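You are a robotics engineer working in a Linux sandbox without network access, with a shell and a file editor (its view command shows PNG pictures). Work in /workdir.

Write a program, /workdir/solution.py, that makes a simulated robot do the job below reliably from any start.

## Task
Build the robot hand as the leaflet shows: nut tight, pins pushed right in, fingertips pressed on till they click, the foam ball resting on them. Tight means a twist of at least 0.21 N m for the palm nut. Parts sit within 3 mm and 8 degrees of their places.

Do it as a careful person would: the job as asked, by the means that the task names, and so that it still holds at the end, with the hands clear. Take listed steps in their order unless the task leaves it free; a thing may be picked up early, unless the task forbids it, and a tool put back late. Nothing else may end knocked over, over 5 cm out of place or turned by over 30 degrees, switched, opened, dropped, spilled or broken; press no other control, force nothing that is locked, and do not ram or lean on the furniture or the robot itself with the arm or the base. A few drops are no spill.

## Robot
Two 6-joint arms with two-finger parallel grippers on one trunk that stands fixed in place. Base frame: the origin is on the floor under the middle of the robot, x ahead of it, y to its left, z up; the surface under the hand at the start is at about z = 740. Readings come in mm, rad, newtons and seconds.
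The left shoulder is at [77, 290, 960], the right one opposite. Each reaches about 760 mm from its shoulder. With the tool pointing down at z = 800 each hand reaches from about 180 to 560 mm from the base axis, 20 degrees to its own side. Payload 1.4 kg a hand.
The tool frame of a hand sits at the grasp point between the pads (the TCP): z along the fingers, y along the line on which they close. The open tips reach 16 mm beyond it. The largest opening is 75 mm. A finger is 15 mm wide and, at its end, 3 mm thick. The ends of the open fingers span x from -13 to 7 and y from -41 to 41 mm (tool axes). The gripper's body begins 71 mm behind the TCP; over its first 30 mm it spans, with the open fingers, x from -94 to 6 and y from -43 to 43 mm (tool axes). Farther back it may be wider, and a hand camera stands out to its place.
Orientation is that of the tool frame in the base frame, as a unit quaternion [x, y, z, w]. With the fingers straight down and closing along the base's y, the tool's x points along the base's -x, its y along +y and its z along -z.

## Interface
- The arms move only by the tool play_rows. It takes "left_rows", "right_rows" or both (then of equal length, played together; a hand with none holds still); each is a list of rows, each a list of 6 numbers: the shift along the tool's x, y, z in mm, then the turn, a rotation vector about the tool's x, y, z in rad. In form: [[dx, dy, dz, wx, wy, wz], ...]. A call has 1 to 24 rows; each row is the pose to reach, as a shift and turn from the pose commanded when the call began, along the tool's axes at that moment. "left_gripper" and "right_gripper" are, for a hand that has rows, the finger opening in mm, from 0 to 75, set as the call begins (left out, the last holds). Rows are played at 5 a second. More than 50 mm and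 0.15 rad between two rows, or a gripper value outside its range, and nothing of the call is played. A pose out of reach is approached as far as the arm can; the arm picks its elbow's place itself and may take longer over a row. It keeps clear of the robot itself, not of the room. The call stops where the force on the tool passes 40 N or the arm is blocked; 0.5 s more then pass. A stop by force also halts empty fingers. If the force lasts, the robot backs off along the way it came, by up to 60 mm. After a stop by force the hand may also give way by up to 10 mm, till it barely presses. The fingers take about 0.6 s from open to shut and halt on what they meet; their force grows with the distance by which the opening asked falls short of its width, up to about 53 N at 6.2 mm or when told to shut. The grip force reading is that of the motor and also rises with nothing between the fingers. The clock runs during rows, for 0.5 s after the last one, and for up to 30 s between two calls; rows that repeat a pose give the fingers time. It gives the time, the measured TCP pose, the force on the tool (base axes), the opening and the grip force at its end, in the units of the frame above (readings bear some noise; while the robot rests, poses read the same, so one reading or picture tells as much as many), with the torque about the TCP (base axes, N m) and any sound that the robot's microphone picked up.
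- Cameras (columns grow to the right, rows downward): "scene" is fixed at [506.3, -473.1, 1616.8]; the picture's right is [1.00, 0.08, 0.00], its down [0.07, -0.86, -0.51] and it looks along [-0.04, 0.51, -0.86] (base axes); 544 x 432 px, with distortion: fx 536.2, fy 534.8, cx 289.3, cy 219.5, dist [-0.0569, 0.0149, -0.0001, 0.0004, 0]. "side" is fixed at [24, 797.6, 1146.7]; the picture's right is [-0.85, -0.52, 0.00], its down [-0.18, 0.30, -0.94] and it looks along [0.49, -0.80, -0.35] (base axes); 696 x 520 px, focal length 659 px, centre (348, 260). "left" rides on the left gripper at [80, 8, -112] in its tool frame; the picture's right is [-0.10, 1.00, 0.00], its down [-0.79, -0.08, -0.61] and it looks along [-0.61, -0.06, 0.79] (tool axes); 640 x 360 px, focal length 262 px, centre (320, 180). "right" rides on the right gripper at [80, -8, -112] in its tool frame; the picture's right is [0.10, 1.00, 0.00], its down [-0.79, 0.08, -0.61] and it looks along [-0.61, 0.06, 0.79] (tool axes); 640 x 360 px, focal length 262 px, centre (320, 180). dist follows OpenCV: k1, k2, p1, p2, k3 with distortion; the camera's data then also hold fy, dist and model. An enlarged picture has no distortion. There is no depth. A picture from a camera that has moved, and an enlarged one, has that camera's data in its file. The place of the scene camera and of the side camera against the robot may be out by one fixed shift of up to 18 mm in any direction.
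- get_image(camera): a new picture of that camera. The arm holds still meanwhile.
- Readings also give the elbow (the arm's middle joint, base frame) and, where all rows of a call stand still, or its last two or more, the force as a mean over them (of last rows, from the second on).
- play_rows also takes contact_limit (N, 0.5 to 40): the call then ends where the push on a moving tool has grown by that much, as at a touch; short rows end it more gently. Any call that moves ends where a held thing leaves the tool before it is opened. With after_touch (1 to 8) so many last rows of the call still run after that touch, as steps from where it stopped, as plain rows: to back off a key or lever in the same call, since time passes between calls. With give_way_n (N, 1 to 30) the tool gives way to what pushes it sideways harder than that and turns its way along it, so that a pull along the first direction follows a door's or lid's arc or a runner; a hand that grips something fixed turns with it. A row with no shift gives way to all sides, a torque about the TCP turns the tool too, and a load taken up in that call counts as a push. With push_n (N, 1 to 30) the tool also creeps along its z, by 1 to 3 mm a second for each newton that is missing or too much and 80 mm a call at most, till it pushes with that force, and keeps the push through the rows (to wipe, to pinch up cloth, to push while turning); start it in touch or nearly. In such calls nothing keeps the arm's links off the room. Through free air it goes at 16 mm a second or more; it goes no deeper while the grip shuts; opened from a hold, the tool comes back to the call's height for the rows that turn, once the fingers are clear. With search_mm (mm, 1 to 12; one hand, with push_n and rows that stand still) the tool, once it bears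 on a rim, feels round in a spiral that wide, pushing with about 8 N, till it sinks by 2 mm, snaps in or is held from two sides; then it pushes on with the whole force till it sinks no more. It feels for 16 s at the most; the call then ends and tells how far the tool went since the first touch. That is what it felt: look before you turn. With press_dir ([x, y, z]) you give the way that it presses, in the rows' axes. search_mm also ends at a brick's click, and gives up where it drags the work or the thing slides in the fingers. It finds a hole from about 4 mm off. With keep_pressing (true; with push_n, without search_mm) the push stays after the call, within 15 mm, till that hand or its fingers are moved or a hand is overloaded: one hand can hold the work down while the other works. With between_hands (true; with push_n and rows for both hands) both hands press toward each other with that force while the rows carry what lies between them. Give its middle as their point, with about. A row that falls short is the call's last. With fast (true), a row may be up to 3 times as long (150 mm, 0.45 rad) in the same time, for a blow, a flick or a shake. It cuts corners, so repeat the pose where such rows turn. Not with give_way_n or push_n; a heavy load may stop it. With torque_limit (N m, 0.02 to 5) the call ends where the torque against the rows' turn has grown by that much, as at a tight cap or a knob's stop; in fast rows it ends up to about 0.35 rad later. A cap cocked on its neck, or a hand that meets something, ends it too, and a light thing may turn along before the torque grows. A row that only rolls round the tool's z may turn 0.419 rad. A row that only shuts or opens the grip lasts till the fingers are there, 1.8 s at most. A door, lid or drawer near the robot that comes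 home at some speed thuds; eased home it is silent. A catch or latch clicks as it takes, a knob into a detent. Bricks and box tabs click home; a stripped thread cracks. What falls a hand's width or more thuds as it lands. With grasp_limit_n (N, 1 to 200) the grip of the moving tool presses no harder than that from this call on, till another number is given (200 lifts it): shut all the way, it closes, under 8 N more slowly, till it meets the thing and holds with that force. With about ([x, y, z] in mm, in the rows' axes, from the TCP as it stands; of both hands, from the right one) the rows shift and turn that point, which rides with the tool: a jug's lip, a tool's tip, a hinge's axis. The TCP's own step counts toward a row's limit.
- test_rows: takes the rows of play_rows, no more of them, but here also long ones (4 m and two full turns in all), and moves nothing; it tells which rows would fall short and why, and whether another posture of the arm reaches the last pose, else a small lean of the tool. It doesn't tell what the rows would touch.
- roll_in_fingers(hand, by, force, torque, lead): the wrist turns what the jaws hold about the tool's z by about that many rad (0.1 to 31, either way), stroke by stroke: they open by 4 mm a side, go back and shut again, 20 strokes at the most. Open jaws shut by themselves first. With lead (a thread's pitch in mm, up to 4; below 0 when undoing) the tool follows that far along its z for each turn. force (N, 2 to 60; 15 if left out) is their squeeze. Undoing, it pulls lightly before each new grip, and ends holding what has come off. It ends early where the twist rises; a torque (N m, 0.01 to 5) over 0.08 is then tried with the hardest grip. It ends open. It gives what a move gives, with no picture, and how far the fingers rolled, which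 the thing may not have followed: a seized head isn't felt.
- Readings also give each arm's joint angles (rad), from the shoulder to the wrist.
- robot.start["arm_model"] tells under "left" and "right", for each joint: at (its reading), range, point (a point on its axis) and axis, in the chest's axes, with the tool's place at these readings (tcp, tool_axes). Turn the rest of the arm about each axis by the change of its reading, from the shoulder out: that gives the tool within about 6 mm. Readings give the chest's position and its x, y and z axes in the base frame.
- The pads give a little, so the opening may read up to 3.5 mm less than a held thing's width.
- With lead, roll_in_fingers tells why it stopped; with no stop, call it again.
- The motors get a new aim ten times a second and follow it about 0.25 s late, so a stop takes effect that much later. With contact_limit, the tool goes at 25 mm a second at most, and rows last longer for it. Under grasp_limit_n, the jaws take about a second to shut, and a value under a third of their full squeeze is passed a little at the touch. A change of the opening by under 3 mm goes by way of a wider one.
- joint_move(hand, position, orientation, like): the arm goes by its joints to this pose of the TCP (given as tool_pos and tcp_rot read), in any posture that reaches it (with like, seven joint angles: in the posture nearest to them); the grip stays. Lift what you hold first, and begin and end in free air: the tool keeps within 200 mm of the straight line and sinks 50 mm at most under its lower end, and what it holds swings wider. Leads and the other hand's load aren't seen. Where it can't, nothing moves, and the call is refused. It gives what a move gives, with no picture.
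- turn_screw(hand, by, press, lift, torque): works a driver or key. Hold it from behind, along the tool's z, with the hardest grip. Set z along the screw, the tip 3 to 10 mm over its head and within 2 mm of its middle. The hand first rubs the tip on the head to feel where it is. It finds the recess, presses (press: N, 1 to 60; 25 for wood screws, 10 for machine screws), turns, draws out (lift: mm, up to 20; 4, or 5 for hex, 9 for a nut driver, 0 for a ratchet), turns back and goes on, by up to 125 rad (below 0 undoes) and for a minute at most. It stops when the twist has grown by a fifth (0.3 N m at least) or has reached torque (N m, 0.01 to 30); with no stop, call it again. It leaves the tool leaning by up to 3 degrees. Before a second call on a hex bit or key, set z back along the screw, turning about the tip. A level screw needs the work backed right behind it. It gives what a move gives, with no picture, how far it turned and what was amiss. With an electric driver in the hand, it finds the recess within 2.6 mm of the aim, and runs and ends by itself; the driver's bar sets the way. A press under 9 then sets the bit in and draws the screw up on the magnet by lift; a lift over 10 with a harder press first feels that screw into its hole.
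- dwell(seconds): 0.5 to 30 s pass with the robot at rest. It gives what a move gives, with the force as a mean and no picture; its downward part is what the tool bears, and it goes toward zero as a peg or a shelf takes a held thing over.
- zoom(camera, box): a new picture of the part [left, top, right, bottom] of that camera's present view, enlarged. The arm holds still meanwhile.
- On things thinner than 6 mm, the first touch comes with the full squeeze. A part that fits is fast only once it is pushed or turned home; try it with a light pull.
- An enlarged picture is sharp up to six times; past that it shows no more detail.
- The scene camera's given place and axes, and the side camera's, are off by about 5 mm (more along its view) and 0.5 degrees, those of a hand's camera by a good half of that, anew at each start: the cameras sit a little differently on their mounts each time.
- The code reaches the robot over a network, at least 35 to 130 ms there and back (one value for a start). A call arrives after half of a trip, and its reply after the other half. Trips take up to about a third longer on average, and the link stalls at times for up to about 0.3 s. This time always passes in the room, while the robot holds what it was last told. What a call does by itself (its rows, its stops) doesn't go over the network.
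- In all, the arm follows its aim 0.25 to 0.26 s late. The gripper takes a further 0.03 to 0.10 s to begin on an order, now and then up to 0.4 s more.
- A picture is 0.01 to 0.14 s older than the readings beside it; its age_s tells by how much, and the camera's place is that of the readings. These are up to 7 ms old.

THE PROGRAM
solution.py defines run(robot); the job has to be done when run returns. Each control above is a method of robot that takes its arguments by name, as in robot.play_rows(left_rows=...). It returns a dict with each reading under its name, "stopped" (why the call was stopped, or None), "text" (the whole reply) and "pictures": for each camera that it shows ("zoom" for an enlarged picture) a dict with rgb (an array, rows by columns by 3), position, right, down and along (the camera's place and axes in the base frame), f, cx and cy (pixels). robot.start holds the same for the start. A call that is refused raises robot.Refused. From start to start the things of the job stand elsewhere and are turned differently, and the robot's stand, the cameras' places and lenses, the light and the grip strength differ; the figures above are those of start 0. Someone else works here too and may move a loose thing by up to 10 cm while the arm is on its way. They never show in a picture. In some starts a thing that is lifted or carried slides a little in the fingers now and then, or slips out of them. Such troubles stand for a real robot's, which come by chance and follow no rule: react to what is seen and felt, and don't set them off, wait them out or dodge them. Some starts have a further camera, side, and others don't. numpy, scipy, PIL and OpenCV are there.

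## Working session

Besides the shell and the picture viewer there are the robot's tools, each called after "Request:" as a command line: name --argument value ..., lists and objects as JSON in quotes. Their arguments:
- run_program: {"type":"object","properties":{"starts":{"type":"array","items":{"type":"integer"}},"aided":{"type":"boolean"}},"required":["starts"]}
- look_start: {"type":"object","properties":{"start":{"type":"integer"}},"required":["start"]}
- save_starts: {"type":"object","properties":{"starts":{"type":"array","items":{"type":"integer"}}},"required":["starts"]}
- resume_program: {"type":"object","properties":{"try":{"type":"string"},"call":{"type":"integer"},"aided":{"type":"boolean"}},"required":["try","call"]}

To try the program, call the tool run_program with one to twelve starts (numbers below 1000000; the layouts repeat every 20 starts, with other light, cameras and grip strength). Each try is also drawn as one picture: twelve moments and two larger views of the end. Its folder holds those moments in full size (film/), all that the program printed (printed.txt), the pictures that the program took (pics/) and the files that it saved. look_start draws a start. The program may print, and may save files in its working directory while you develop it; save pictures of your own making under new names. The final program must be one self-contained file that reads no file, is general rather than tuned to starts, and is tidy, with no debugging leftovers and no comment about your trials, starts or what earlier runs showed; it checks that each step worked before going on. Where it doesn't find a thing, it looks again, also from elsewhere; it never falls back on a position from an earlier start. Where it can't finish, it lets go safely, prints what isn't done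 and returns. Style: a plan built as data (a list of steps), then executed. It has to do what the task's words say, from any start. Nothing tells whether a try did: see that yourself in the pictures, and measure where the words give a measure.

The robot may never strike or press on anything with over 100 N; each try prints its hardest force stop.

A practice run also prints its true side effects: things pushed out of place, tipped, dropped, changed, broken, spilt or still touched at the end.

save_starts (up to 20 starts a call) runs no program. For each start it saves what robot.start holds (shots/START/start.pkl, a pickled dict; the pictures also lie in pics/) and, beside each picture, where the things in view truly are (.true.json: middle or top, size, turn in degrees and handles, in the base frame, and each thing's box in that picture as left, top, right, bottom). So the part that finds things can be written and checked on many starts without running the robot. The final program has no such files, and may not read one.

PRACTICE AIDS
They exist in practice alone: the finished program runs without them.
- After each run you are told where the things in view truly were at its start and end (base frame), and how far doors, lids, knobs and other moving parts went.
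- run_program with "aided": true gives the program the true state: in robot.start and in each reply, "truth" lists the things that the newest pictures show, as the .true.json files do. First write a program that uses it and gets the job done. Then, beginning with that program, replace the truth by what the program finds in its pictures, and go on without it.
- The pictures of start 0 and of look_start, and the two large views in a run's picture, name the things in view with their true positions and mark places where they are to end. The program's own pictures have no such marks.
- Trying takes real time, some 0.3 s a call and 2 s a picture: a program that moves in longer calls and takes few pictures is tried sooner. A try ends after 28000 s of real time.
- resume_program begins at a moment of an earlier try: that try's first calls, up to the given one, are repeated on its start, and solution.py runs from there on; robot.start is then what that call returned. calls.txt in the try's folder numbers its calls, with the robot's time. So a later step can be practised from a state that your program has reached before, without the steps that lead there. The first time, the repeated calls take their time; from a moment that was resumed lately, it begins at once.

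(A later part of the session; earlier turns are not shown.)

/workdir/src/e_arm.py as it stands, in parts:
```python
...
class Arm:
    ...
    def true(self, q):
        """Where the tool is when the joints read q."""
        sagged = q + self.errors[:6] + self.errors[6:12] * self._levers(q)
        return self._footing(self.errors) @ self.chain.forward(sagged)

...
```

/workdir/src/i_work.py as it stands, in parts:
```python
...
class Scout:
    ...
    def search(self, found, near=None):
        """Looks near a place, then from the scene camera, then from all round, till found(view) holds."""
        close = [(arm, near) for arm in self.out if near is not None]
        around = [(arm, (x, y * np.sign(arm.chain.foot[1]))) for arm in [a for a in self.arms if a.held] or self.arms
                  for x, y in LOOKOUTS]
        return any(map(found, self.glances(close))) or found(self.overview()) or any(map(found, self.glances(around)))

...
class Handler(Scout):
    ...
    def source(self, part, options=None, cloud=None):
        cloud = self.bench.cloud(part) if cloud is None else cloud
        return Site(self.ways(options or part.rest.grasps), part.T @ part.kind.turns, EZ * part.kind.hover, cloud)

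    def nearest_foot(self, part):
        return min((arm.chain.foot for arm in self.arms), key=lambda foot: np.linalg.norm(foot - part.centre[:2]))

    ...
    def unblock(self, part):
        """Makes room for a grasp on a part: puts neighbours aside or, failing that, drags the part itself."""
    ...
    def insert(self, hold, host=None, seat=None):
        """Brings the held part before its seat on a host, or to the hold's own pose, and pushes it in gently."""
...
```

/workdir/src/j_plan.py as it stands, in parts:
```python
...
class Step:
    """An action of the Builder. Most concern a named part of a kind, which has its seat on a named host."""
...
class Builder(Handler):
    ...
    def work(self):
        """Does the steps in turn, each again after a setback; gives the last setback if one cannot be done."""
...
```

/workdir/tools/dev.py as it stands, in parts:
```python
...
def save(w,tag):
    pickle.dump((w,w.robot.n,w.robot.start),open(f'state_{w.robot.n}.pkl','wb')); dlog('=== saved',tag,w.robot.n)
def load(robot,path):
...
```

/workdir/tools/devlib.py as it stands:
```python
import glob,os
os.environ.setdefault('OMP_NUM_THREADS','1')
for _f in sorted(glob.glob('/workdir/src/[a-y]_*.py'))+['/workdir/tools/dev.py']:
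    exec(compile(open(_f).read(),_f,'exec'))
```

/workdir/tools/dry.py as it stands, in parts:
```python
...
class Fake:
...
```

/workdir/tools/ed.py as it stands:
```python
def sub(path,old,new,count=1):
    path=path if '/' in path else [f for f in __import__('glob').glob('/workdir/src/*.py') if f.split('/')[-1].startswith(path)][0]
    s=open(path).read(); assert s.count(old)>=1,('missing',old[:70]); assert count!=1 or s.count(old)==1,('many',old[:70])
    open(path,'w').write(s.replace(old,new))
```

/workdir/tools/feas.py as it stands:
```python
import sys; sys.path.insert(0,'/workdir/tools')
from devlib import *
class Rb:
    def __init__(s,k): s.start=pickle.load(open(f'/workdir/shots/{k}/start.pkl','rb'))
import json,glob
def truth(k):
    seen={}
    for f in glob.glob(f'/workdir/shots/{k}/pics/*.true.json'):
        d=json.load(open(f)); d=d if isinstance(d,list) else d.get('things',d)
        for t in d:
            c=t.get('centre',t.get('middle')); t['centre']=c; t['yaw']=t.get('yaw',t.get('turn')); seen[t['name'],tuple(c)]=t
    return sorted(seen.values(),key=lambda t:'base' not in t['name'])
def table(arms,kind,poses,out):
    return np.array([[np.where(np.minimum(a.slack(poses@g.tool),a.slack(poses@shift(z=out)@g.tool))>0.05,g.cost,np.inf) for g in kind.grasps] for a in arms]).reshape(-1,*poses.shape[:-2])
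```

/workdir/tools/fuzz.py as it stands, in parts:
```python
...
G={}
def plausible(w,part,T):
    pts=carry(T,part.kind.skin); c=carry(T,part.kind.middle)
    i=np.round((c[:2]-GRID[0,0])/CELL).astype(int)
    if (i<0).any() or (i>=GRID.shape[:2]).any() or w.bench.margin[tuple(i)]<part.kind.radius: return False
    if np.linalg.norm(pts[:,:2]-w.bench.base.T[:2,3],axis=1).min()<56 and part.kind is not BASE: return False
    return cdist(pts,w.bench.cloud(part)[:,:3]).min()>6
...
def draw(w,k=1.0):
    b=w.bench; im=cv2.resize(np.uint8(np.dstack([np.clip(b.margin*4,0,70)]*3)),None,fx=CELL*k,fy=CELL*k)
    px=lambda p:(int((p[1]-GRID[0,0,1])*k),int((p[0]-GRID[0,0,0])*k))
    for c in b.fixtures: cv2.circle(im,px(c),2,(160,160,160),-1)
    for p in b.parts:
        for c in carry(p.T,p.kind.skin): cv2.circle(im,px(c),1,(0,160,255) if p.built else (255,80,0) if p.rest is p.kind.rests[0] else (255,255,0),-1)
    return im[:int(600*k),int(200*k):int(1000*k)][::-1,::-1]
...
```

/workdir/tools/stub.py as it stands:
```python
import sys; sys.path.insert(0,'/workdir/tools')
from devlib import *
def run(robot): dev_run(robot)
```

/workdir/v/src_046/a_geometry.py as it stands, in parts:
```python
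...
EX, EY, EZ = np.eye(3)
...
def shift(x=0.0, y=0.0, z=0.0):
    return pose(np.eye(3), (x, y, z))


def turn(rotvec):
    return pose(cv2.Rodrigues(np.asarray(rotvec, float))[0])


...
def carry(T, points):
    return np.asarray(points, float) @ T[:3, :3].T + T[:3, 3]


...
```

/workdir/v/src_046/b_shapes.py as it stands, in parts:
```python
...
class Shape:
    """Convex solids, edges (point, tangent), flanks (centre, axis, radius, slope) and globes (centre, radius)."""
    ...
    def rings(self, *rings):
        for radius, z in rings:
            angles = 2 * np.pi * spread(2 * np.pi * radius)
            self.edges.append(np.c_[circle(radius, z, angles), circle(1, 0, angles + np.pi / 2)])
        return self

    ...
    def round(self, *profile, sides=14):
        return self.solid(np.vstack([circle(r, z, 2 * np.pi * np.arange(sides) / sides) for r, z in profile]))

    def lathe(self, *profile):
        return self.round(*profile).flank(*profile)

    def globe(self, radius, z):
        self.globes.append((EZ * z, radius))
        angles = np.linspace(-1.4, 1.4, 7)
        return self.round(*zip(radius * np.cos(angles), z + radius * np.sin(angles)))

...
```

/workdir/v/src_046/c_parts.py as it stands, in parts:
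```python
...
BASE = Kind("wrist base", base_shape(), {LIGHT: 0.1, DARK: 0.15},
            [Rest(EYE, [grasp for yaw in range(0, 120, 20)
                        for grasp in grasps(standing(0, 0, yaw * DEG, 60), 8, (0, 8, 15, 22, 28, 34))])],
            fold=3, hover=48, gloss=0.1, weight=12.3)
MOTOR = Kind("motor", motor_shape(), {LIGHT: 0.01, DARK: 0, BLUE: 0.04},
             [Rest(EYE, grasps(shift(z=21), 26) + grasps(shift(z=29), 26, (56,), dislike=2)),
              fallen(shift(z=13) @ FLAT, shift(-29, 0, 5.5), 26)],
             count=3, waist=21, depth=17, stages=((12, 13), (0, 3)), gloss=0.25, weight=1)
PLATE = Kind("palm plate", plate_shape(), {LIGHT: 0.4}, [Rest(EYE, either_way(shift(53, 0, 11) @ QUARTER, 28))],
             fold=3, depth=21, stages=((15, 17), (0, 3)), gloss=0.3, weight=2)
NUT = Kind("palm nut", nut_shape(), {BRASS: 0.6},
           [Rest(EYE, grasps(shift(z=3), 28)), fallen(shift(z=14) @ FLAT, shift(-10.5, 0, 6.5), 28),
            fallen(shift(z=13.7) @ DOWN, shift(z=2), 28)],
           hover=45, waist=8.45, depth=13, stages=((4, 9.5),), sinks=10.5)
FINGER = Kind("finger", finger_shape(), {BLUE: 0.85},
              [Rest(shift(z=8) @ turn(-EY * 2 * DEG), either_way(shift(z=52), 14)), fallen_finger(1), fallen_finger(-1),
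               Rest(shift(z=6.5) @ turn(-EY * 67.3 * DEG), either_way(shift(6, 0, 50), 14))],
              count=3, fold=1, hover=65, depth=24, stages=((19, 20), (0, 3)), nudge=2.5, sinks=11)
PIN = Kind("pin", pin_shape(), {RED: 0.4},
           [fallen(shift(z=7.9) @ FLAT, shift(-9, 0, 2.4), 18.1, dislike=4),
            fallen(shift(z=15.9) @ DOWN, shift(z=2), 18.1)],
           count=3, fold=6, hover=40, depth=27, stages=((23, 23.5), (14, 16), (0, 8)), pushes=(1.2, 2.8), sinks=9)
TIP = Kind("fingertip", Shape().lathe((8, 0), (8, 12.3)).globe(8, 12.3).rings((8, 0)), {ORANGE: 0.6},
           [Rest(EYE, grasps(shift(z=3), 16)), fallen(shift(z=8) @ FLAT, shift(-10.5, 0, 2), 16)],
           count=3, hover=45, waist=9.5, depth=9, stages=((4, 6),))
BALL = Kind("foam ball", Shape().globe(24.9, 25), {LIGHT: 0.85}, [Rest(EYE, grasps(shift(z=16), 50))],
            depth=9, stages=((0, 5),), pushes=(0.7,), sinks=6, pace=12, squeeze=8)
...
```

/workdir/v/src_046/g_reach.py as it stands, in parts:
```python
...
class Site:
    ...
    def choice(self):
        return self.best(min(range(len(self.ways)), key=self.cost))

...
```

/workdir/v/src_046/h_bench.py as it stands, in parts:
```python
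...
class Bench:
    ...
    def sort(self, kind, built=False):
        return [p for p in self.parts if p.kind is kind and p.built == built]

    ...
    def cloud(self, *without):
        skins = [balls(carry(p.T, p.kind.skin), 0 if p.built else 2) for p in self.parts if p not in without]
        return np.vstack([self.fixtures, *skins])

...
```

```bash
cd /workdir && python - <<'E'
import json,glob
f=sorted(glob.glob('shots/0/pics/*scene*.true.json'))[0]
d=json.load(open(f))
for t in (d if isinstance(d,list) else d.get('things',d)):
    if 'tip' in t['name'] or 'pin' in t['name']: print(t)
E
grep -h "fingertip s=" runs/045_*/dev.txt | sed 's/.*z=\([-0-9.]*\).*/\1/' | sort -n | awk '{a[NR]=$1} END{print NR,a[int(NR/4)],a[int(NR/2)],a[int(3*NR/4)]}'
for k in "motor" "palm nut" "pin" "foam ball" "palm plate"; do grep -h " $k s=" runs/045_*/dev.txt | sed 's/.*z=\([-0-9.]*\).*/\1/' | awk '$1<14' | sort -n | awk -v k="$k" '{a[NR]=$1} END{print k,NR,a[int(NR/4)],a[int(NR/2)],a[int(3*NR/4)]}'; done; awk '/saved after push the third/,/saved after put the first fingertip/' runs/045_start151/dev.txt | cut -c1-170
```

```text
{'name': 'knuckle pin', 'centre': [338.0, 3.0, 748.0], 'size': [18.0, 16.0, 44.0], 'yaw': -55.0, 'tilt': 90, 'foot_top_z': [740.0, 756.0], 'box': [204, 220, 227, 235]}
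{'name': 'knuckle pin', 'centre': [290.0, -61.0, 748.0], 'size': [18.0, 16.0, 44.0], 'yaw': -111.0, 'tilt': 90, 'foot_top_z': [740.0, 756.0], 'box': [171, 251, 196, 261]}
{'name': 'knuckle pin', 'centre': [314.0, -139.0, 748.0], 'size': [18.0, 16.0, 44.0], 'yaw': -114.0, 'tilt': 90, 'foot_top_z': [740.0, 756.0], 'box': [178, 287, 202, 303]}
{'name': 'fingertip', 'centre': [536.0, -41.0, 750.0], 'size': [16.0, 16.0, 21.0], 'yaw': 130.0, 'tilt': 0, 'foot_top_z': [740.0, 761.0], 'box': [317, 249, 327, 261]}
{'name': 'fingertip', 'centre': [442.0, -119.0, 750.0], 'size': [16.0, 16.0, 21.0], 'yaw': 89.0, 'tilt': 0, 'foot_top_z': [740.0, 761.0], 'box': [261, 285, 271, 297]}
{'name': 'fingertip', 'centre': [328.0, -187.0, 750.0], 'size': [16.0, 16.0, 21.0], 'yaw': -76.0, 'tilt': 0, 'foot_top_z': [740.0, 761.0], 'box': [189, 318, 199, 329]}
95 0.5 0.9 1.8
motor 73 -1.0 -0.6 -0.0
palm nut 20 -0.2 0.1 0.5
pin 153 5.9 6.4 6.8
foam ball 18 -0.1 0.3 0.6
palm plate 21 -0.6 -0.3 0.5
=== saved after push the third pin right in t=1228 cpu=128 823
  fit 400 c830 t=1274 l fingertip s=0.90 n=66 d=[0.9 0.5 0.2] r=[-0.4 -0.3  0.4] z=0.2 tilt=[-0.3  0.4]
    settle l within 3 calls 1 gap 1.8 lead [0 0 0 0 0 0]
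  fit 401 c832 t=1275 l fingertip s=0.89 n=66 d=[0.8 0.6 0.2] r=[-0.   0.1 -0.9] z=0.4 tilt=[-0.2  0.4]
    settle l within 1.2 calls 4 gap 0.8 lead [ -1   6 -15  10  -1  -2]
  pick fingertip l lean 11 open 36 cost 0.02 w=14.8 at [ 308.4 -138.6]
  fit 402 c843 t=1289 l fingertip* s=0.91 n=41 d=[ 0.8 -0.2  0.5] r=[ 0.3  0.1 -0. ] z=199.9 tilt=[2.4 1.3]
  fit 403 c843 t=1289 l fingertip* s=0.91 n=41 d=[ 1.  -0.2  0.2] r=[ 0.5  0.7 -0. ] z=199.6 tilt=[3.  1.2]
  fit 404 c844 t=1289 l wrist base+8 s=0.64 n=782 d=[0.9 2.9 0.3] r=[-0.1 -0.2 -0.3] z=0.3 tilt=[-0.2  0.1]
    settle l within 1.5 calls 3 gap 0.8 lead [ -2 -12   4  -5   1  -2]
  fit 405 c848 t=1292 l fingertip* s=0.91 n=41 d=[ 0.1 -0.  -0.2] r=[ 0.2  0.1 -0. ] z=185.9 tilt=[1.9 1.2]
  fit 406 c848 t=1292 l fingertip* s=0.91 n=41 d=[ 0.4 -0.1 -0.4] r=[ 0.3  0.7 -0. ] z=185.7 tilt=[2.4 1. ]
  fit 407 c849 t=1292 l finger s=0.66 n=222 d=[ 0.2 -0.5  0.1] r=[-0.4  1.3  0.2] z=80.1 tilt=[2.8 1.9]
    settle l within 0.8 calls 3 gap 0.7 lead [-5 -1 -2 -1 -6 -5]
  press c855 aim 4 True at 5.8 side=[ 0.2 -0.2 -0. ] push 2.0 F=[-0.8, -0.4, 3.0]
   call 857 play_rows None {'heard': 'snap'}
  insert l lean 10 open 36 cost 0.49 load=[ -0.6  -0.4 -12. ] F=[2.0, 0.6, 11.0]
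=== saved after put the first fingertip on the first finger t=1309 cpu=157 861
```

```bash
cd /workdir && cat > /tmp/w/e2.py <<'E'
import sys; sys.path.insert(0,'tools')
from ed import sub
sub('c_','''Shape().lathe((8, 0), (8, 12.3)).globe(8, 12.3).rings((8, 0))''','''Shape().lathe((8.06, 0), (8.06, 12.4)).globe(8.06, 12.4).rings((8.06, 0))''')
sub('c_','depth=9, stages=((4, 6),))','depth=9, stages=((3, 5.6),))')
E
python /tmp/w/e2.py; (timeout 330 python tools/fuzz.py 700 720 > /tmp/w/f1.txt 2>&1 &) ; timeout 330 python tools/fuzz.py 720 740 > /tmp/w/f2.txt 2>&1; cat /tmp/w/f1.txt /tmp/w/f2.txt | cut -c1-330
```

```text
700 030_start60/state_498 ok 42 2
701 029_start59/state_289 ok 13 0
702 029_start62/state_207 ok 16 4
703 034_start121/state_645 ok 39 2
704 034_start86/state_655 ok 14 0
705 034_start121/state_841 ok 19 2
706 043_start144/state_276 ok 9 0
707 030_start69/state_214 ok 9 2
708 034_start121/state_394 ok 9 3
709 043_start143/state_734 ok 28 3
710 030_start77/state_417 ok 5 0
711 030_start72/state_399 ok 16 2
712 029_start62/state_207 ok 14 2
713 034_start60/state_642 ok 27 2
714 034_start121/state_299 ok 12 0
715 030_start64/state_566 ok 28 2
720 043_start210/state_317 ok 7 1
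721 034_start83/state_376 ok 14 0
722 030_start77/state_186 ok 5 0
723 030_start64/state_436 ok 7 0
724 030_start68/state_565 ok 53 4
725 029_start55/state_545 ok 42 2
726 029_start57/state_772 ok 8 0
727 029_start59/state_571 ok 6 0
728 034_start90/state_819 ok 50 0
729 029_start63/state_375 ok 17 0
730 030_start60/state_423 ok 8 0
731 034_start85/state_158 ok 14 4
732 029_start61/state_916 ok 16 1
733 043_start143/state_822 ok 13 0
734 030_start69/state_313 ok 11 0
735 030_start60/state_773 ok 44 0
```

```bash
cd /workdir && python - <<'E'
import json,glob,numpy as np,collections
np.set_printoptions(suppress=True,linewidth=200,precision=0)
P=collections.defaultdict(list); near=[]
for k in range(20):
    f=sorted(glob.glob(f'shots/{k}/pics/*scene*.true.json'))[0]
    d=json.load(open(f)); d=d if isinstance(d,list) else d.get('things',d)
    c=[]
    for t in d:
        if any(x in t['name'] for x in ('pin','tip','motor','nut','ball','plate','base','robot finger')): P[t['name']].append(t['centre'][:2]); c.append(t['centre'][:2])
    c=np.array(c); D=np.linalg.norm(c[:,None]-c,axis=2)+np.eye(len(c))*999; near.append(D.min())
for n,p in P.items():
    p=np.array(p); print(n,len(p),'x',np.sort(p[:,0])[[0,1,2,-2,-1]],'y',p[:,1].min(),p[:,1].max())
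print(np.array(near))
E
sed -n 1,60p tools/dry.py | cut -c1-220
```

```text
wrist base 20 x [251. 338. 345. 560. 571.] y -15.0 275.0
palm plate 20 x [273. 274. 283. 560. 667.] y 108.0 508.0
finger motor 60 x [240. 260. 270. 668. 797.] y -92.0 520.0
robot finger 60 x [457. 479. 480. 608. 611.] y -311.0 103.0
knuckle pin 60 x [211. 222. 234. 427. 436.] y -241.0 145.0
small foam ball 20 x [291. 296. 341. 554. 556.] y -384.0 -151.0
fingertip 60 x [282. 301. 308. 601. 661.] y -240.0 144.0
palm nut 20 x [300. 307. 322. 597. 620.] y 93.0 586.0
[50. 53. 52. 45. 60. 54. 58. 60. 52. 51. 52. 60. 60. 60. 57. 37. 34. 60. 54. 41.]
"""kinematic dry run of the plan: perfect arm, perfect sight"""
import sys; sys.path.insert(0,'/workdir/tools')
import devlib
from feas import *
class Fake:
    class Refused(Exception): pass
    def __init__(s,k): s.start=Rb(k).start; s.r=dict(s.start); s.n=0; s.rows=0; s.turned=0; s.looks=0; s.cmd={}
    def play_rows(s,**k):
        s.n+=1; r=s.r=dict(s.r); r['stopped']=None; r['text']=r['heard']='click'
        side='left' if 'left_rows' in k else 'right'; s.rows+=len(k[side+'_rows'])
        T=s.cmd[side]=s.cmd.get(side,pose(Rotation.from_quat(r[side+'_tcp_rot']).as_matrix(),r[side+'_tool_pos']))@from_row(np.array(k[side+'_rows'][-1]))
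        arm=s.w.arms[side=='right']; q=arm.chain.inverse(T); S=T
        if np.isnan(q).any() or (q<arm.chain.low).any() or (q>arm.chain.high).any(): print('   command out of reach',q.round(2).tolist(),s.w.todo[0].text)
        q0=q
        for _ in range(6): q0=q-arm.strain(q0,arm.load)
        T=arm.chain.forward(q0)
        if gap(S,T)[1]>.2: print('   lag',gap(S,T))
        r[side+'_tcp_rot']=Rotation.from_matrix(T[:3,:3]).as_quat(); r[side+'_tool_pos']=T[:3,3]; r['clock']=s.rows*.2+s.n*.6
        g=k.get(side+'_gripper')
        if g is not None: r[side+'_grip_width']=g if g else s.w.way[1].width-1
        if 'torque_limit' in k: s.turned+=.14*len(k[side+'_rows'])
        r[side+'_torque']=[0,0,0.6 if s.turned>10 else 0.05]
        return r
def look(self,centre=None,radius=None): self.robot.looks=getattr(self.robot,'looks',0)+1; return Fit(self.T@self.camera,None)
Arm.look=look
Bench.measure=lambda self,arm,view,parts,prior,*a,**k:Fit(prior.T,prior.doubt,.9,100)
Scout.calibrate=lambda s,a:None
def dry(k,verbose=False,bench=None):
    r=Fake(k); w=r.w=Builder(r,make_plan()); w.todo=w.todo[1:]
    w.bench=bench or pickle.load(open(f'/workdir/v/bench_{k}.pkl','rb'))
    w.bench.area=np.ones(GRID.shape[:2],bool)
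    devlib.LOGF[0]=sys.stdout if verbose else open(f'/workdir/v/dry_{k}.txt','w')
    w.ATTEMPTS=1
    t0=time.time(); sb=w.work()
    print(k,'left',len(w.todo),'calls',r.n,'looks',r.looks,'t',round(r.r['clock']),'cpu',round(time.time()-t0),flush=True)
    w.robot=None
    for a in w.arms: a.robot=None
    pickle.dump(w,open(f'/workdir/v/end_{k}.pkl','wb'))
    if sb: import traceback; print('   ',' < '.join(f.name for f in traceback.extract_tb(sb.__traceback__)[::-1]))
if __name__=='__main__':
    for k in sys.argv[1:]: dry(int(k),len(sys.argv)==2)
```

```bash
cd /workdir && cat > tools/fuzz2.py <<'E'
"""set_base on jittered layouts, then frees each part"""
import sys; sys.path.insert(0,'/workdir/tools')
from fuzz import *
import re
os.makedirs('/tmp/fz',exist_ok=True); os.chdir('/tmp/fz')
states=[]
for f in sorted(glob.glob('/workdir/runs/0*/dev.txt')):
    if f.split('/')[-2][:3] in('029','030','034','043','045','047'):
        m=re.search(r'saved after count the parts .* (\d+)\n',open(f).read())
        if m: states.append(f.split('/')[-2]+f'/state_{m[1]}.pkl')
def one(seed,verbose=False):
    rng=np.random.default_rng(seed)
    class R: start=None; Refused=Exception
    f=states[rng.integers(len(states))]; w=load(R,f); b=w.bench
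    r=Fake.__new__(Fake); r.start=w.robot.start; r.r=dict(max((a.reply for a in w.arms),key=lambda x:x['clock'])); r.n=r.rows=r.turned=r.looks=0; r.w=w; w.robot=r
    for a in w.arms: a.robot=r; a.sent=a.read; a.halted=False
    r.cmd={a.side:a.sent for a in w.arms}
    G.update(rng=rng,w=w,parts=list(b.parts),true={},events=[],hits={},move=0,drop=0,target=None)
    devlib.LOGF[0]=sys.stdout if verbose else open(os.devnull,'w')
    for p in b.parts:
        if p.kind not in (BASE,FINGER):
            for _ in range(20):
                c=p.centre; d=np.r_[rng.normal(-15,30),rng.normal(0,30),0]
                T=shift(*(c+d))@turn(EZ*rng.uniform(0,7))@shift(*-c)@p.T
                if (c+d)[0]>195 and plausible(w,p,T) and cdist(carry(T,p.kind.skin),b.cloud(p)[:,:3]).min()>14 and np.linalg.norm(w.nearest_foot(p)-(c+d)[:2])<740: p.T=T; break
    a=draw(w); out=io.StringIO(); t0=time.process_time()
    def free(self,step):
        for kind in (MOTOR,PLATE,NUT,PIN,TIP,BALL):
            while b.sort(kind):
                ok=[p for p in b.sort(kind) if self.source(p).choice()]
                if ok: b.parts.remove(ok[0]); G['parts'].remove(ok[0])
                else: G['events'].append('unblock '+kind.name); self.unblock(b.sort(kind)[0])
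    w.todo=[w.todo[0],Step('free',free)]
    with contextlib.redirect_stdout(sys.stdout if verbose else out): sb=w.work()
    odd=[l for l in out.getvalue().split('\n') if l and not l.endswith(('moved','dropped','dragged within reach'))]
    print(seed,f[:-4],'FAIL' if w.todo else 'ok',round(time.process_time()-t0),G['events'][-6:],sorted(set(odd)),G['hits'],flush=True)
    if w.todo:
        Image.fromarray(np.vstack([a,draw(w)])).save(f'/tmp/fz/fail2_{seed}.png')
        w.robot=None
        for a in w.arms: a.robot=None
        w.plan=None; w.todo=[s.text for s in w.todo]; pickle.dump(w,open(f'/tmp/fz/fail_{seed}.pkl','wb'))
if __name__=='__main__':
    if len(sys.argv)==2: one(int(sys.argv[1]),True)
    else:
        for k in range(int(sys.argv[1]),int(sys.argv[2])): one(k)
E
(timeout 400 python tools/fuzz2.py 1000 1100 > /tmp/w/f1.txt 2>&1 &) ; timeout 400 python tools/fuzz2.py 1100 1200 > /tmp/w/f2.txt 2>&1; cat /tmp/w/f1.txt /tmp/w/f2.txt | cut -c1-330
```

```text
1000 030_start101/state_67 ok 16 [] [] {}
1001 045_start156/state_64 ok 18 [] [] {}
1002 043_start141/state_69 ok 12 [] [] {}
1003 030_start72/state_64 ok 22 [] [] {}
1004 043_start147/state_66 ok 21 [] [] {}
1005 034_start72/state_66 ok 37 [] [] {}
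1006 034_start85/state_71 ok 20 [] [] {}
1007 029_start58/state_64 ok 13 [] [] {}
1008 030_start79/state_101 ok 35 ['drag pin'] [] {}
1009 043_start147/state_66 ok 21 [] [] {}
1010 043_start146/state_69 ok 14 [] [] {}
1011 030_start69/state_61 ok 17 [] [] {}
1012 043_start148/state_66 ok 17 [] [] {}
1013 029_start65/state_69 ok 17 [] [] {}
1014 043_start140/state_72 ok 24 [] [] {}
1015 034_start90/state_70 ok 19 [] [] {}
1016 043_start143/state_69 ok 21 [] [] {}
1017 047_start228/state_69 ok 32 ['drag pin'] [] {}
1100 034_start82/state_69 ok 11 [] [] {}
1101 030_start60/state_70 ok 17 [] [] {}
1102 030_start81/state_67 ok 23 ['drag motor'] [] {}
1103 034_start60/state_71 ok 14 [] ['   lag (np.float64(65.3446538768164), np.float64(0.20131518248687832))'] {}
1104 045_start156/state_64 ok 22 [] [] {}
1105 047_start221/state_69 ok 24 ['drag motor'] [] {}
1106 030_start72/state_64 ok 23 [] [] {}
1107 043_start210/state_69 ok 26 [] [] {}
1108 045_start155/state_69 ok 15 [] [] {}
1109 043_start141/state_69 ok 17 ['drag motor'] [] {}
1110 043_start147/state_66 ok 20 [] [] {}
1111 045_start153/state_69 ok 23 [] [] {}
1112 030_start101/state_67 ok 22 ['drag motor'] [] {}
1113 045_start151/state_68 ok 16 [] [] {}
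1114 029_start67/state_86 ok 14 [] [] {}
1115 029_start57/state_66 ok 14 [] [] {}
1116 030_start101/state_67 ok 18 ['drag motor'] [] {}
1117 045_start151/state_68 ok 15 [] [] {}
1118 045_start158/state_67 ok 16 [] [] {}
1119 045_start154/state_63 ok 13 [] [] {}
```

```bash
cd /workdir && cp -r src v/src_048 && cp tools/stub.py solution.py && (setsid nice -n 19 timeout 1500 python tools/fuzz2.py 1200 1400 > /tmp/w/f1.txt 2>&1 &)
```

```text
(no output)
```

Request:
run_program --starts '[228,221,229,230,231,232]'

```text
start 228: the program ran to its end; ended at 1410 s after 992 calls; force stops 0; side effects: none; picture: runs/048_start228/film.png
truly, at the start (base frame, mm): wrist base middle [455.0, 145.0, 787.0], turned -134.0 degrees; palm plate middle [274.0, 253.0, 755.0], turned -12.0 degrees; finger motor middle [407.0, 305.0, 764.0], turned 66.0 degrees; robot finger middle [503.0, -11.0, 795.0], turned -8.0 degrees; knuckle pin middle [222.0, 106.0, 748.0], turned -121.0 degrees; finger motor middle [391.0, 439.0, 764.0], turned 56.0 degrees; robot finger middle [495.0, -70.0, 795.0], turned -8.0 degrees; knuckle pin middle [355.0, 15.0, 748.0], turned -94.0 degrees; finger motor middle [240.0, 414.0, 764.0], turned 46.0 degrees; robot finger middle [487.0, -130.0, 795.0], turned -8.0 degrees; knuckle pin middle [302.0, -107.0, 748.0], turned -66.0 degrees; small foam ball middle [341.0, -203.0, 766.0], turned -93.0 degrees; fingertip middle [308.0, 79.0, 750.0], turned -171.0 degrees; fingertip middle [301.0, 27.0, 750.0], turned -105.0 degrees; fingertip middle [404.0, -141.0, 750.0], turned 10.0 degrees; palm nut middle [300.0, 366.0, 747.0], turned 29.0 degrees
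truly, at the end (base frame, mm): wrist base middle [381.0, 124.0, 787.0], turned -95.0 degrees; palm plate middle [377.0, 134.0, 827.0], turned 24.0 degrees; finger motor middle [371.0, 145.0, 794.0], turned 13.0 degrees; robot finger middle [424.0, 119.0, 867.0], turned -6.0 degrees; knuckle pin middle [342.0, 87.0, 832.0], turned -127.0 degrees; finger motor middle [403.0, 122.0, 794.0], turned 14.0 degrees; robot finger middle [356.0, 90.0, 867.0], turned -126.0 degrees; knuckle pin middle [368.0, 176.0, 832.0], turned 113.0 degrees; finger motor middle [367.0, 105.0, 794.0], turned -132.0 degrees; robot finger middle [364.0, 163.0, 867.0], turned 114.0 degrees; knuckle pin middle [433.0, 109.0, 833.0], turned -4.0 degrees; small foam ball middle [381.0, 124.0, 945.0], turned -54.0 degrees; fingertip middle [374.0, 140.0, 915.0], turned -156.0 degrees; fingertip middle [370.0, 110.0, 915.0], turned -152.0 degrees; fingertip middle [399.0, 122.0, 916.0], turned 52.0 degrees; palm nut middle [381.0, 124.0, 827.0], turned -25.0 degrees
built

start 221: the program ran to its end; ended at 1900 s after 1213 calls; force stops 0; side effects: none; picture: runs/048_start221/film.png
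truly, at the start (base frame, mm): wrist base middle [464.0, 92.0, 787.0], turned 76.0 degrees; palm plate middle [667.0, 316.0, 755.0], turned 132.0 degrees; finger motor middle [597.0, -92.0, 764.0], turned -58.0 degrees; robot finger middle [521.0, -202.0, 795.0], turned -32.0 degrees; knuckle pin middle [395.0, -14.0, 748.0], turned -158.0 degrees; finger motor middle [585.0, -6.0, 764.0], turned 117.0 degrees; robot finger middle [489.0, -253.0, 795.0], turned -32.0 degrees; knuckle pin middle [346.0, -34.0, 748.0], turned -135.0 degrees; finger motor middle [797.0, 188.0, 764.0], turned -94.0 degrees; robot finger middle [457.0, -304.0, 795.0], turned -32.0 degrees; knuckle pin middle [359.0, -106.0, 748.0], turned -120.0 degrees; small foam ball middle [370.0, -342.0, 765.0], turned -50.0 degrees; fingertip middle [661.0, -91.0, 750.0], turned 11.0 degrees; fingertip middle [534.0, -58.0, 750.0], turned -104.0 degrees; fingertip middle [422.0, -183.0, 750.0], turned -85.0 degrees; palm nut middle [597.0, 188.0, 747.0], turned 158.0 degrees
truly, at the end (base frame, mm): wrist base middle [360.0, -18.0, 787.0], turned 75.0 degrees; palm plate middle [349.0, -16.0, 827.0], turned 75.0 degrees; finger motor middle [338.0, -12.0, 794.0], turned -80.0 degrees; robot finger middle [389.0, 12.0, 867.0], turned 45.0 degrees; knuckle pin middle [311.0, 5.0, 832.0], turned 166.0 degrees; finger motor middle [366.0, -41.0, 794.0], turned -174.0 degrees; robot finger middle [370.0, -59.0, 867.0], turned -75.0 degrees; knuckle pin middle [364.0, -72.0, 832.0], turned -74.0 degrees; finger motor middle [376.0, -2.0, 794.0], turned -104.0 degrees; robot finger middle [318.0, -7.0, 867.0], turned 165.0 degrees; knuckle pin middle [403.0, 12.0, 833.0], turned 43.0 degrees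; small foam ball middle [359.0, -19.0, 946.0], turned 9.0 degrees; fingertip middle [372.0, -6.0, 916.0], turned 41.0 degrees; fingertip middle [364.0, -35.0, 915.0], turned -43.0 degrees; fingertip middle [342.0, -14.0, 916.0], turned -64.0 degrees; palm nut middle [360.0, -18.0, 827.0], turned 109.0 degrees
stand the wrist base within reach: the motor had to be dragged within reach
stand the wrist base within reach: the motor had to be dragged within reach
stand the wrist base within reach: the motor had to be dragged within reach
stand the wrist base within reach: the motor had to be dragged within reach
stand the wrist base within reach: the motor had to be dragged within reach
stand the wrist base within reach: the motor had to be dragged within reach
put the third pin on the palm plate: the pin is not where it was
built

start 229: the program ran to its end; ended at 1641 s after 1055 calls; force stops 0; side effects: none; picture: runs/048_start229/film.png
truly, at the start (base frame, mm): wrist base middle [339.0, 145.0, 787.0], turned 147.0 degrees; palm plate middle [386.0, 508.0, 755.0], turned 149.0 degrees; finger motor middle [486.0, 97.0, 764.0], turned 39.0 degrees; robot finger middle [569.0, 37.0, 795.0], turned -1.0 degrees; knuckle pin middle [373.0, 28.0, 748.0], turned -101.0 degrees; finger motor middle [597.0, 144.0, 764.0], turned -131.0 degrees; robot finger middle [568.0, -23.0, 795.0], turned -1.0 degrees; knuckle pin middle [326.0, -21.0, 748.0], turned -121.0 degrees; finger motor middle [496.0, 297.0, 764.0], turned -61.0 degrees; robot finger middle [567.0, -83.0, 795.0], turned -1.0 degrees; knuckle pin middle [374.0, -108.0, 748.0], turned -101.0 degrees; small foam ball middle [422.0, -287.0, 765.0], turned -38.0 degrees; fingertip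 middle [508.0, 144.0, 750.0], turned -98.0 degrees; fingertip middle [441.0, -12.0, 750.0], turned -75.0 degrees; fingertip middle [489.0, -45.0, 750.0], turned -164.0 degrees; palm nut middle [521.0, 195.0, 747.0], turned 28.0 degrees
truly, at the end (base frame, mm): wrist base middle [360.0, 133.0, 787.0], turned -155.0 degrees; palm plate middle [349.0, 134.0, 827.0], turned 85.0 degrees; finger motor middle [373.0, 153.0, 794.0], turned 67.0 degrees; robot finger middle [378.0, 94.0, 867.0], turned -65.0 degrees; knuckle pin middle [373.0, 81.0, 832.0], turned -65.0 degrees; finger motor middle [337.0, 136.0, 794.0], turned -121.0 degrees; robot finger middle [384.0, 168.0, 867.0], turned 55.0 degrees; knuckle pin middle [307.0, 148.0, 832.0], turned 177.0 degrees; finger motor middle [369.0, 113.0, 794.0], turned -103.0 degrees; robot finger middle [317.0, 137.0, 867.0], turned 175.0 degrees; knuckle pin middle [398.0, 171.0, 833.0], turned 56.0 degrees; small foam ball middle [360.0, 132.0, 945.0], turned 2.0 degrees; fingertip middle [342.0, 135.0, 916.0], turned -80.0 degrees; fingertip middle [369.0, 147.0, 915.0], turned 24.0 degrees; fingertip middle [368.0, 115.0, 916.0], turned 160.0 degrees; palm nut middle [360.0, 133.0, 827.0], turned -95.0 degrees
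put the palm nut on the palm plate: the left arm stopped in row 15 (left hand): the held thing left the tool; the commanded pose is now the measured one
put the palm nut on the palm plate: the palm nut lies the other way round
built

start 230: the program ran to its end; ended at 1533 s after 1010 calls; force stops 0; side effects: none; picture: runs/048_start230/film.png
truly, at the start (base frame, mm): wrist base middle [517.0, 78.0, 787.0], turned 175.0 degrees; palm plate middle [416.0, 318.0, 755.0], turned 11.0 degrees; finger motor middle [302.0, 289.0, 764.0], turned 168.0 degrees; robot finger middle [572.0, -101.0, 795.0], turned -4.0 degrees; knuckle pin middle [330.0, -26.0, 748.0], turned -79.0 degrees; finger motor middle [386.0, 107.0, 764.0], turned 83.0 degrees; robot finger middle [567.0, -161.0, 795.0], turned -4.0 degrees; knuckle pin middle [263.0, 0.0, 748.0], turned -125.0 degrees; finger motor middle [446.0, 213.0, 764.0], turned -8.0 degrees; robot finger middle [562.0, -220.0, 795.0], turned -4.0 degrees; knuckle pin middle [328.0, -109.0, 748.0], turned -66.0 degrees; small foam ball middle [521.0, -309.0, 766.0], turned -105.0 degrees; fingertip middle [455.0, -42.0, 750.0], turned 34.0 degrees; fingertip middle [380.0, -41.0, 750.0], turned -91.0 degrees; fingertip middle [338.0, -184.0, 750.0], turned -160.0 degrees; palm nut middle [322.0, 445.0, 747.0], turned -28.0 degrees
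truly, at the end (base frame, mm): wrist base middle [350.0, 27.0, 787.0], turned 112.0 degrees; palm plate middle [351.0, 38.0, 827.0], turned -8.0 degrees; finger motor middle [329.0, 18.0, 794.0], turned -161.0 degrees; robot finger middle [356.0, 69.0, 867.0], turned 82.0 degrees; knuckle pin middle [367.0, 78.0, 832.0], turned 80.0 degrees; finger motor middle [353.0, 50.0, 794.0], turned -169.0 degrees; robot finger middle [384.0, 1.0, 867.0], turned -38.0 degrees; knuckle pin middle [297.0, 16.0, 832.0], turned -157.0 degrees; finger motor middle [368.0, 13.0, 794.0], turned -55.0 degrees; robot finger middle [311.0, 11.0, 867.0], turned -158.0 degrees; knuckle pin middle [386.0, -13.0, 833.0], turned -37.0 degrees; small foam ball middle [350.0, 27.0, 946.0], turned -55.0 degrees; fingertip middle [352.0, 45.0, 915.0], turned 72.0 degrees; fingertip middle [364.0, 16.0, 916.0], turned -88.0 degrees; fingertip middle [334.0, 21.0, 915.0], turned -119.0 degrees; palm nut middle [350.0, 27.0, 827.0], turned -134.0 degrees
stand the wrist base within reach: the pin is not where it was
built

start 231: the program ran to its end; ended at 1513 s after 996 calls; force stops 0; side effects: none; picture: runs/048_start231/film.png
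truly, at the start (base frame, mm): wrist base middle [500.0, 45.0, 787.0], turned 164.0 degrees; palm plate middle [354.0, 223.0, 755.0], turned -120.0 degrees; finger motor middle [318.0, 366.0, 764.0], turned -81.0 degrees; robot finger middle [548.0, -110.0, 795.0], turned -6.0 degrees; knuckle pin middle [349.0, 45.0, 748.0], turned -115.0 degrees; finger motor middle [581.0, 155.0, 764.0], turned 29.0 degrees; robot finger middle [542.0, -170.0, 795.0], turned -6.0 degrees; knuckle pin middle [363.0, -77.0, 748.0], turned -74.0 degrees; finger motor middle [508.0, 206.0, 764.0], turned 63.0 degrees; robot finger middle [536.0, -230.0, 795.0], turned -6.0 degrees; knuckle pin middle [283.0, -192.0, 748.0], turned -127.0 degrees; small foam ball middle [342.0, -331.0, 765.0], turned -17.0 degrees; fingertip middle [460.0, -82.0, 750.0], turned -96.0 degrees; fingertip middle [312.0, -35.0, 750.0], turned 62.0 degrees; fingertip middle [451.0, -207.0, 750.0], turned 98.0 degrees; palm nut middle [437.0, 387.0, 747.0], turned -21.0 degrees
truly, at the end (base frame, mm): wrist base middle [358.0, 9.0, 787.0], turned 113.0 degrees; palm plate middle [366.0, 3.0, 827.0], turned -127.0 degrees; finger motor middle [376.0, -4.0, 794.0], turned -141.0 degrees; robot finger middle [363.0, 51.0, 867.0], turned 83.0 degrees; knuckle pin middle [394.0, -31.0, 832.0], turned -36.0 degrees; finger motor middle [337.0, 1.0, 794.0], turned 168.0 degrees; robot finger middle [319.0, -8.0, 867.0], turned -157.0 degrees; knuckle pin middle [374.0, 60.0, 832.0], turned 84.0 degrees; finger motor middle [360.0, 33.0, 794.0], turned 139.0 degrees; robot finger middle [392.0, -17.0, 867.0], turned -37.0 degrees; knuckle pin middle [306.0, -2.0, 833.0], turned -157.0 degrees; small foam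 ball middle [358.0, 9.0, 946.0], turned 35.0 degrees; fingertip middle [360.0, 26.0, 915.0], turned -42.0 degrees; fingertip middle [372.0, -1.0, 915.0], turned 44.0 degrees; fingertip middle [342.0, 2.0, 915.0], turned 154.0 degrees; palm nut middle [358.0, 9.0, 827.0], turned -122.0 degrees
stand the wrist base within reach: the pin is not where it was
built

start 232: the program ran to its end; ended at 1604 s after 1068 calls; force stops 0; side effects: none; picture: runs/048_start232/film.png
truly, at the start (base frame, mm): wrist base middle [493.0, 264.0, 787.0], turned -113.0 degrees; palm plate middle [296.0, 351.0, 755.0], turned 173.0 degrees; finger motor middle [260.0, 206.0, 764.0], turned -29.0 degrees; robot finger middle [524.0, -31.0, 795.0], turned 9.0 degrees; knuckle pin middle [234.0, 57.0, 748.0], turned -127.0 degrees; finger motor middle [476.0, 457.0, 764.0], turned 106.0 degrees; robot finger middle [534.0, -90.0, 795.0], turned 9.0 degrees; knuckle pin middle [417.0, -27.0, 748.0], turned -96.0 degrees; finger motor middle [327.0, 517.0, 764.0], turned -19.0 degrees; robot finger middle [544.0, -149.0, 795.0], turned 9.0 degrees; knuckle pin middle [254.0, -33.0, 748.0], turned -60.0 degrees; small foam ball middle [492.0, -254.0, 765.0], turned 153.0 degrees; fingertip middle [345.0, 25.0, 750.0], turned 47.0 degrees; fingertip middle [435.0, 66.0, 750.0], turned -4.0 degrees; fingertip middle [409.0, -112.0, 750.0], turned 174.0 degrees; palm nut middle [412.0, 586.0, 747.0], turned -15.0 degrees
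truly, at the end (base frame, mm): wrist base middle [390.0, 79.0, 787.0], turned -103.0 degrees; palm plate middle [383.0, 71.0, 827.0], turned 136.0 degrees; finger motor middle [384.0, 100.0, 794.0], turned 13.0 degrees; robot finger middle [361.0, 48.0, 867.0], turned -134.0 degrees; knuckle pin middle [384.0, 132.0, 833.0], turned 107.0 degrees; finger motor middle [412.0, 74.0, 794.0], turned 56.0 degrees; robot finger middle [431.0, 69.0, 867.0], turned -14.0 degrees; knuckle pin middle [439.0, 57.0, 832.0], turned -14.0 degrees; finger motor middle [375.0, 62.0, 794.0], turned -177.0 degrees; robot finger middle [378.0, 119.0, 867.0], turned 106.0 degrees; knuckle pin middle [347.0, 47.0, 832.0], turned -134.0 degrees; small foam ball middle [390.0, 78.0, 946.0], turned -171.0 degrees; fingertip middle [378.0, 66.0, 915.0], turned 24.0 degrees; fingertip middle [385.0, 95.0, 916.0], turned 17.0 degrees; fingertip middle [407.0, 74.0, 915.0], turned -153.0 degrees; palm nut middle [390.0, 79.0, 827.0], turned -116.0 degrees
put the first pin on the palm plate: the pin is not where it was
built
```

```bash
cd /workdir; pkill -f fuzz2; cat src/[a-y]_*.py > solution.py; awk 'length>120' solution.py; grep -vc " ok " /tmp/w/f1.txt; wc -l < /tmp/w/f1.txt; grep -v "\[\] {}$" /tmp/w/f1.txt | cut -c1-300; sed -i 's/aim 4 (/aim [34] (/' tools/tipbias.py; python tools/tipbias.py 048 | head -8; grep -h "aim 3 " runs/048_*/dev.txt | awk '{print $5,$7}' | tr '\n' ';'; echo; ls -l --time-style=full-iso runs/048_*/printed.txt | awk '{print $7,$9}'; grep -n "motor s=\|setback\|pick" runs/048_start221/dev.txt | head -30 | cut -c1-150
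```

```text
1
1
bash: line 380: setsid: command not found
all 18 retry 0.06 mean [ 0.3 -0.2  5.1] sd [1.4 0.7 0.6]
first 17 retry 0.00 mean [ 0.2 -0.2  5.1] sd [1.4 0.7 0.6]
retry 1 retry 1.00 mean [ 1.5 -0.2  5.3] sd [0. 0. 0.]
left 10 retry 0.00 mean [-0.  0.  5.] sd [0.9 0.4 0.7]
right 8 retry 0.12 mean [ 0.7 -0.5  5.2] sd [1.7 0.8 0.3]
direct 6 retry 0.00 mean [-0.  -0.3  5.4] sd [1.3 0.8 0.1]
felt 11 retry 0.00 mean [ 0.4 -0.2  4.9] sd [1.4 0.6 0.7]
lean0 3 retry 0.00 mean [-0.1  0.1  4.7] sd [1.5 0.1 0.5]
True 4.6;True 5.5;False 7.5;True 5.3;True 5.4;True 5.6;True 4.0;True 5.1;True 3.2;True 4.9;True 5.2;True 5.4;True 5.4;True 5.2;True 5.5;True 5.3;True 5.4;True 5.4;True 5.4;
23:58:43.335076583 runs/048_start221/printed.txt
23:48:38.691051080 runs/048_start228/printed.txt
23:53:35.359063593 runs/048_start229/printed.txt
23:52:17.359060303 runs/048_start230/printed.txt
23:51:36.811058593 runs/048_start231/printed.txt
23:52:43.883311180 runs/048_start232/printed.txt
46:  fit 43 c76 t=137 l motor s=0.79 n=282 d=[-2.5 -2.2 -3.6] r=[ 0.4 -0.3 -6.6] z=-2.3 tilt=[-0.1  0.9]
48:  fit 44 c79 t=140 l motor s=0.78 n=275 d=[1.3 1.7 0.4] r=[0.1 0.1 0.7] z=-2.0 tilt=[-0.1  0.8]
50:!!! setback the motor had to be dragged within reach drag < unblock < fetch < put_aside < set_base < work
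55:  pick pin r lean 1 open 38 cost 0.03 w=17.0 at [ 361.6 -119.3]
64:  pick pin l lean 1 open 38 cost 0.01 w=17.2 at [400.3 -24. ]
73:  pick pin r lean 1 open 38 cost 0.06 w=17.2 at [348.4 -46.5]
78:  fit 57 c174 t=297 l motor s=0.73 n=308 d=[-2.1  0.1 -1.3] r=[ 0.3  1.  -0.5] z=8.9 tilt=[-55.   15.9]
79:  fit 58 c174 t=297 l motor s=0.52 n=207 d=[-0.3  0.4  0.6] r=[ 0.   0.1 -0.1] z=10.3 tilt=[ 55. -16.]
81:  fit 59 c176 t=298 l motor s=0.79 n=302 d=[0.4 0.7 0.8] r=[ 0.   0.1 -0. ] z=9.7 tilt=[-55.   15.9]
83:!!! setback the motor had to be dragged within reach drag < unblock < fetch < put_aside < set_base < work
84:  fit 60 c197 t=333 l motor s=0.68 n=267 d=[-3.9 -3.   0.4] r=[0.4 1.4 0.6] z=9.8 tilt=[-55.2  15.2]
85:  fit 61 c197 t=333 l motor s=0.47 n=239 d=[-0.4 -1.   0.8] r=[0.1 0.6 0.6] z=11.7 tilt=[ 55.3 -14.7]
87:  fit 62 c199 t=335 l motor s=0.74 n=260 d=[ 0.1 -0.1 -0.1] r=[-0.  -0.   0.1] z=9.7 tilt=[-55.2  15.2]
89:!!! setback the motor had to be dragged within reach drag < unblock < fetch < put_aside < set_base < work
90:  fit 63 c220 t=371 l motor s=0.68 n=268 d=[-3.2 -2.5 -0.5] r=[0.3 1.1 0.6] z=9.5 tilt=[-55.2  15.3]
91:  fit 64 c220 t=371 l motor s=0.49 n=238 d=[-0.4 -0.9  0.7] r=[0.2 0.6 0.7] z=11.4 tilt=[ 55.4 -14.7]
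93:  fit 65 c223 t=373 l motor s=0.72 n=259 d=[ 0.3 -0.1  0.3] r=[-0.  -0.1 -0. ] z=9.8 tilt=[-55.2  15.3]
95:!!! setback the motor had to be dragged within reach drag < unblock < fetch < put_aside < set_base < work
100:  pick palm plate l lean 33 open 48 cost 0.30 w=27.8 at [684.8 313.4]
105:  fit 70 c266 t=441 l motor s=0.71 n=307 d=[-2.2  0.5 -1.1] r=[ 0.3  1.1 -0.1] z=9.1 tilt=[-55.   15.9]
106:  fit 71 c266 t=441 l motor s=0.51 n=213 d=[-0.5 -0.3  0.6] r=[0.  0.1 0.1] z=10.4 tilt=[ 55.1 -15.8]
108:  fit 72 c268 t=442 l motor s=0.76 n=299 d=[ 0.4 -2.6 -0.2] r=[-0.  -0.1  0. ] z=8.9 tilt=[-55.   15.9]
110:!!! setback the motor had to be dragged within reach drag < unblock < fetch < put_aside < set_base < work
115:  pick palm plate r lean -11 open 48 cost 0.05 w=27.8 at [392.3 -56.3]
120:  fit 77 c313 t=524 l motor s=0.63 n=275 d=[-3.6  0.3  1.9] r=[ 0.3  1.2 -0.9] z=10.5 tilt=[-54.9  16.5]
121:  fit 78 c313 t=524 l motor s=0.45 n=225 d=[-0.1  0.4  0.8] r=[ 0.2  0.8 -0.7] z=12.5 tilt=[ 54.6 -17.1]
123:  fit 79 c315 t=525 l motor s=0.70 n=274 d=[ 0.5  1.1 -0.7] r=[-0.  -0.1 -0. ] z=9.8 tilt=[-54.9  16.5]
125:!!! setback the motor had to be dragged within reach drag < unblock < fetch < put_aside < set_base < work
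130:  pick wrist base l lean 8 open 28 cost 0.01 w=7.7 at [473.6  80.1]
176:  fit 123 c398 t=653 r motor s=0.73 n=283 d=[1.  2.6 0. ] r=[ 0.7 -0.8 -1.8] z=-1.0 tilt=[-0.5 -0.2]
```

```bash
cd /workdir && sed -i 's/stages=((3, 5.6),))/stages=((3, 6),))/' src/c_parts.py && cat src/[a-y]_*.py > solution.py && awk 'length>120' solution.py && python -c "import solution" && rm -rf __pycache__ && cp solution.py v/solution_049.py && cp -r src v/src_049 && diff v/solution_046.py solution.py | grep -c '^[<>]'
```

```text
54
```

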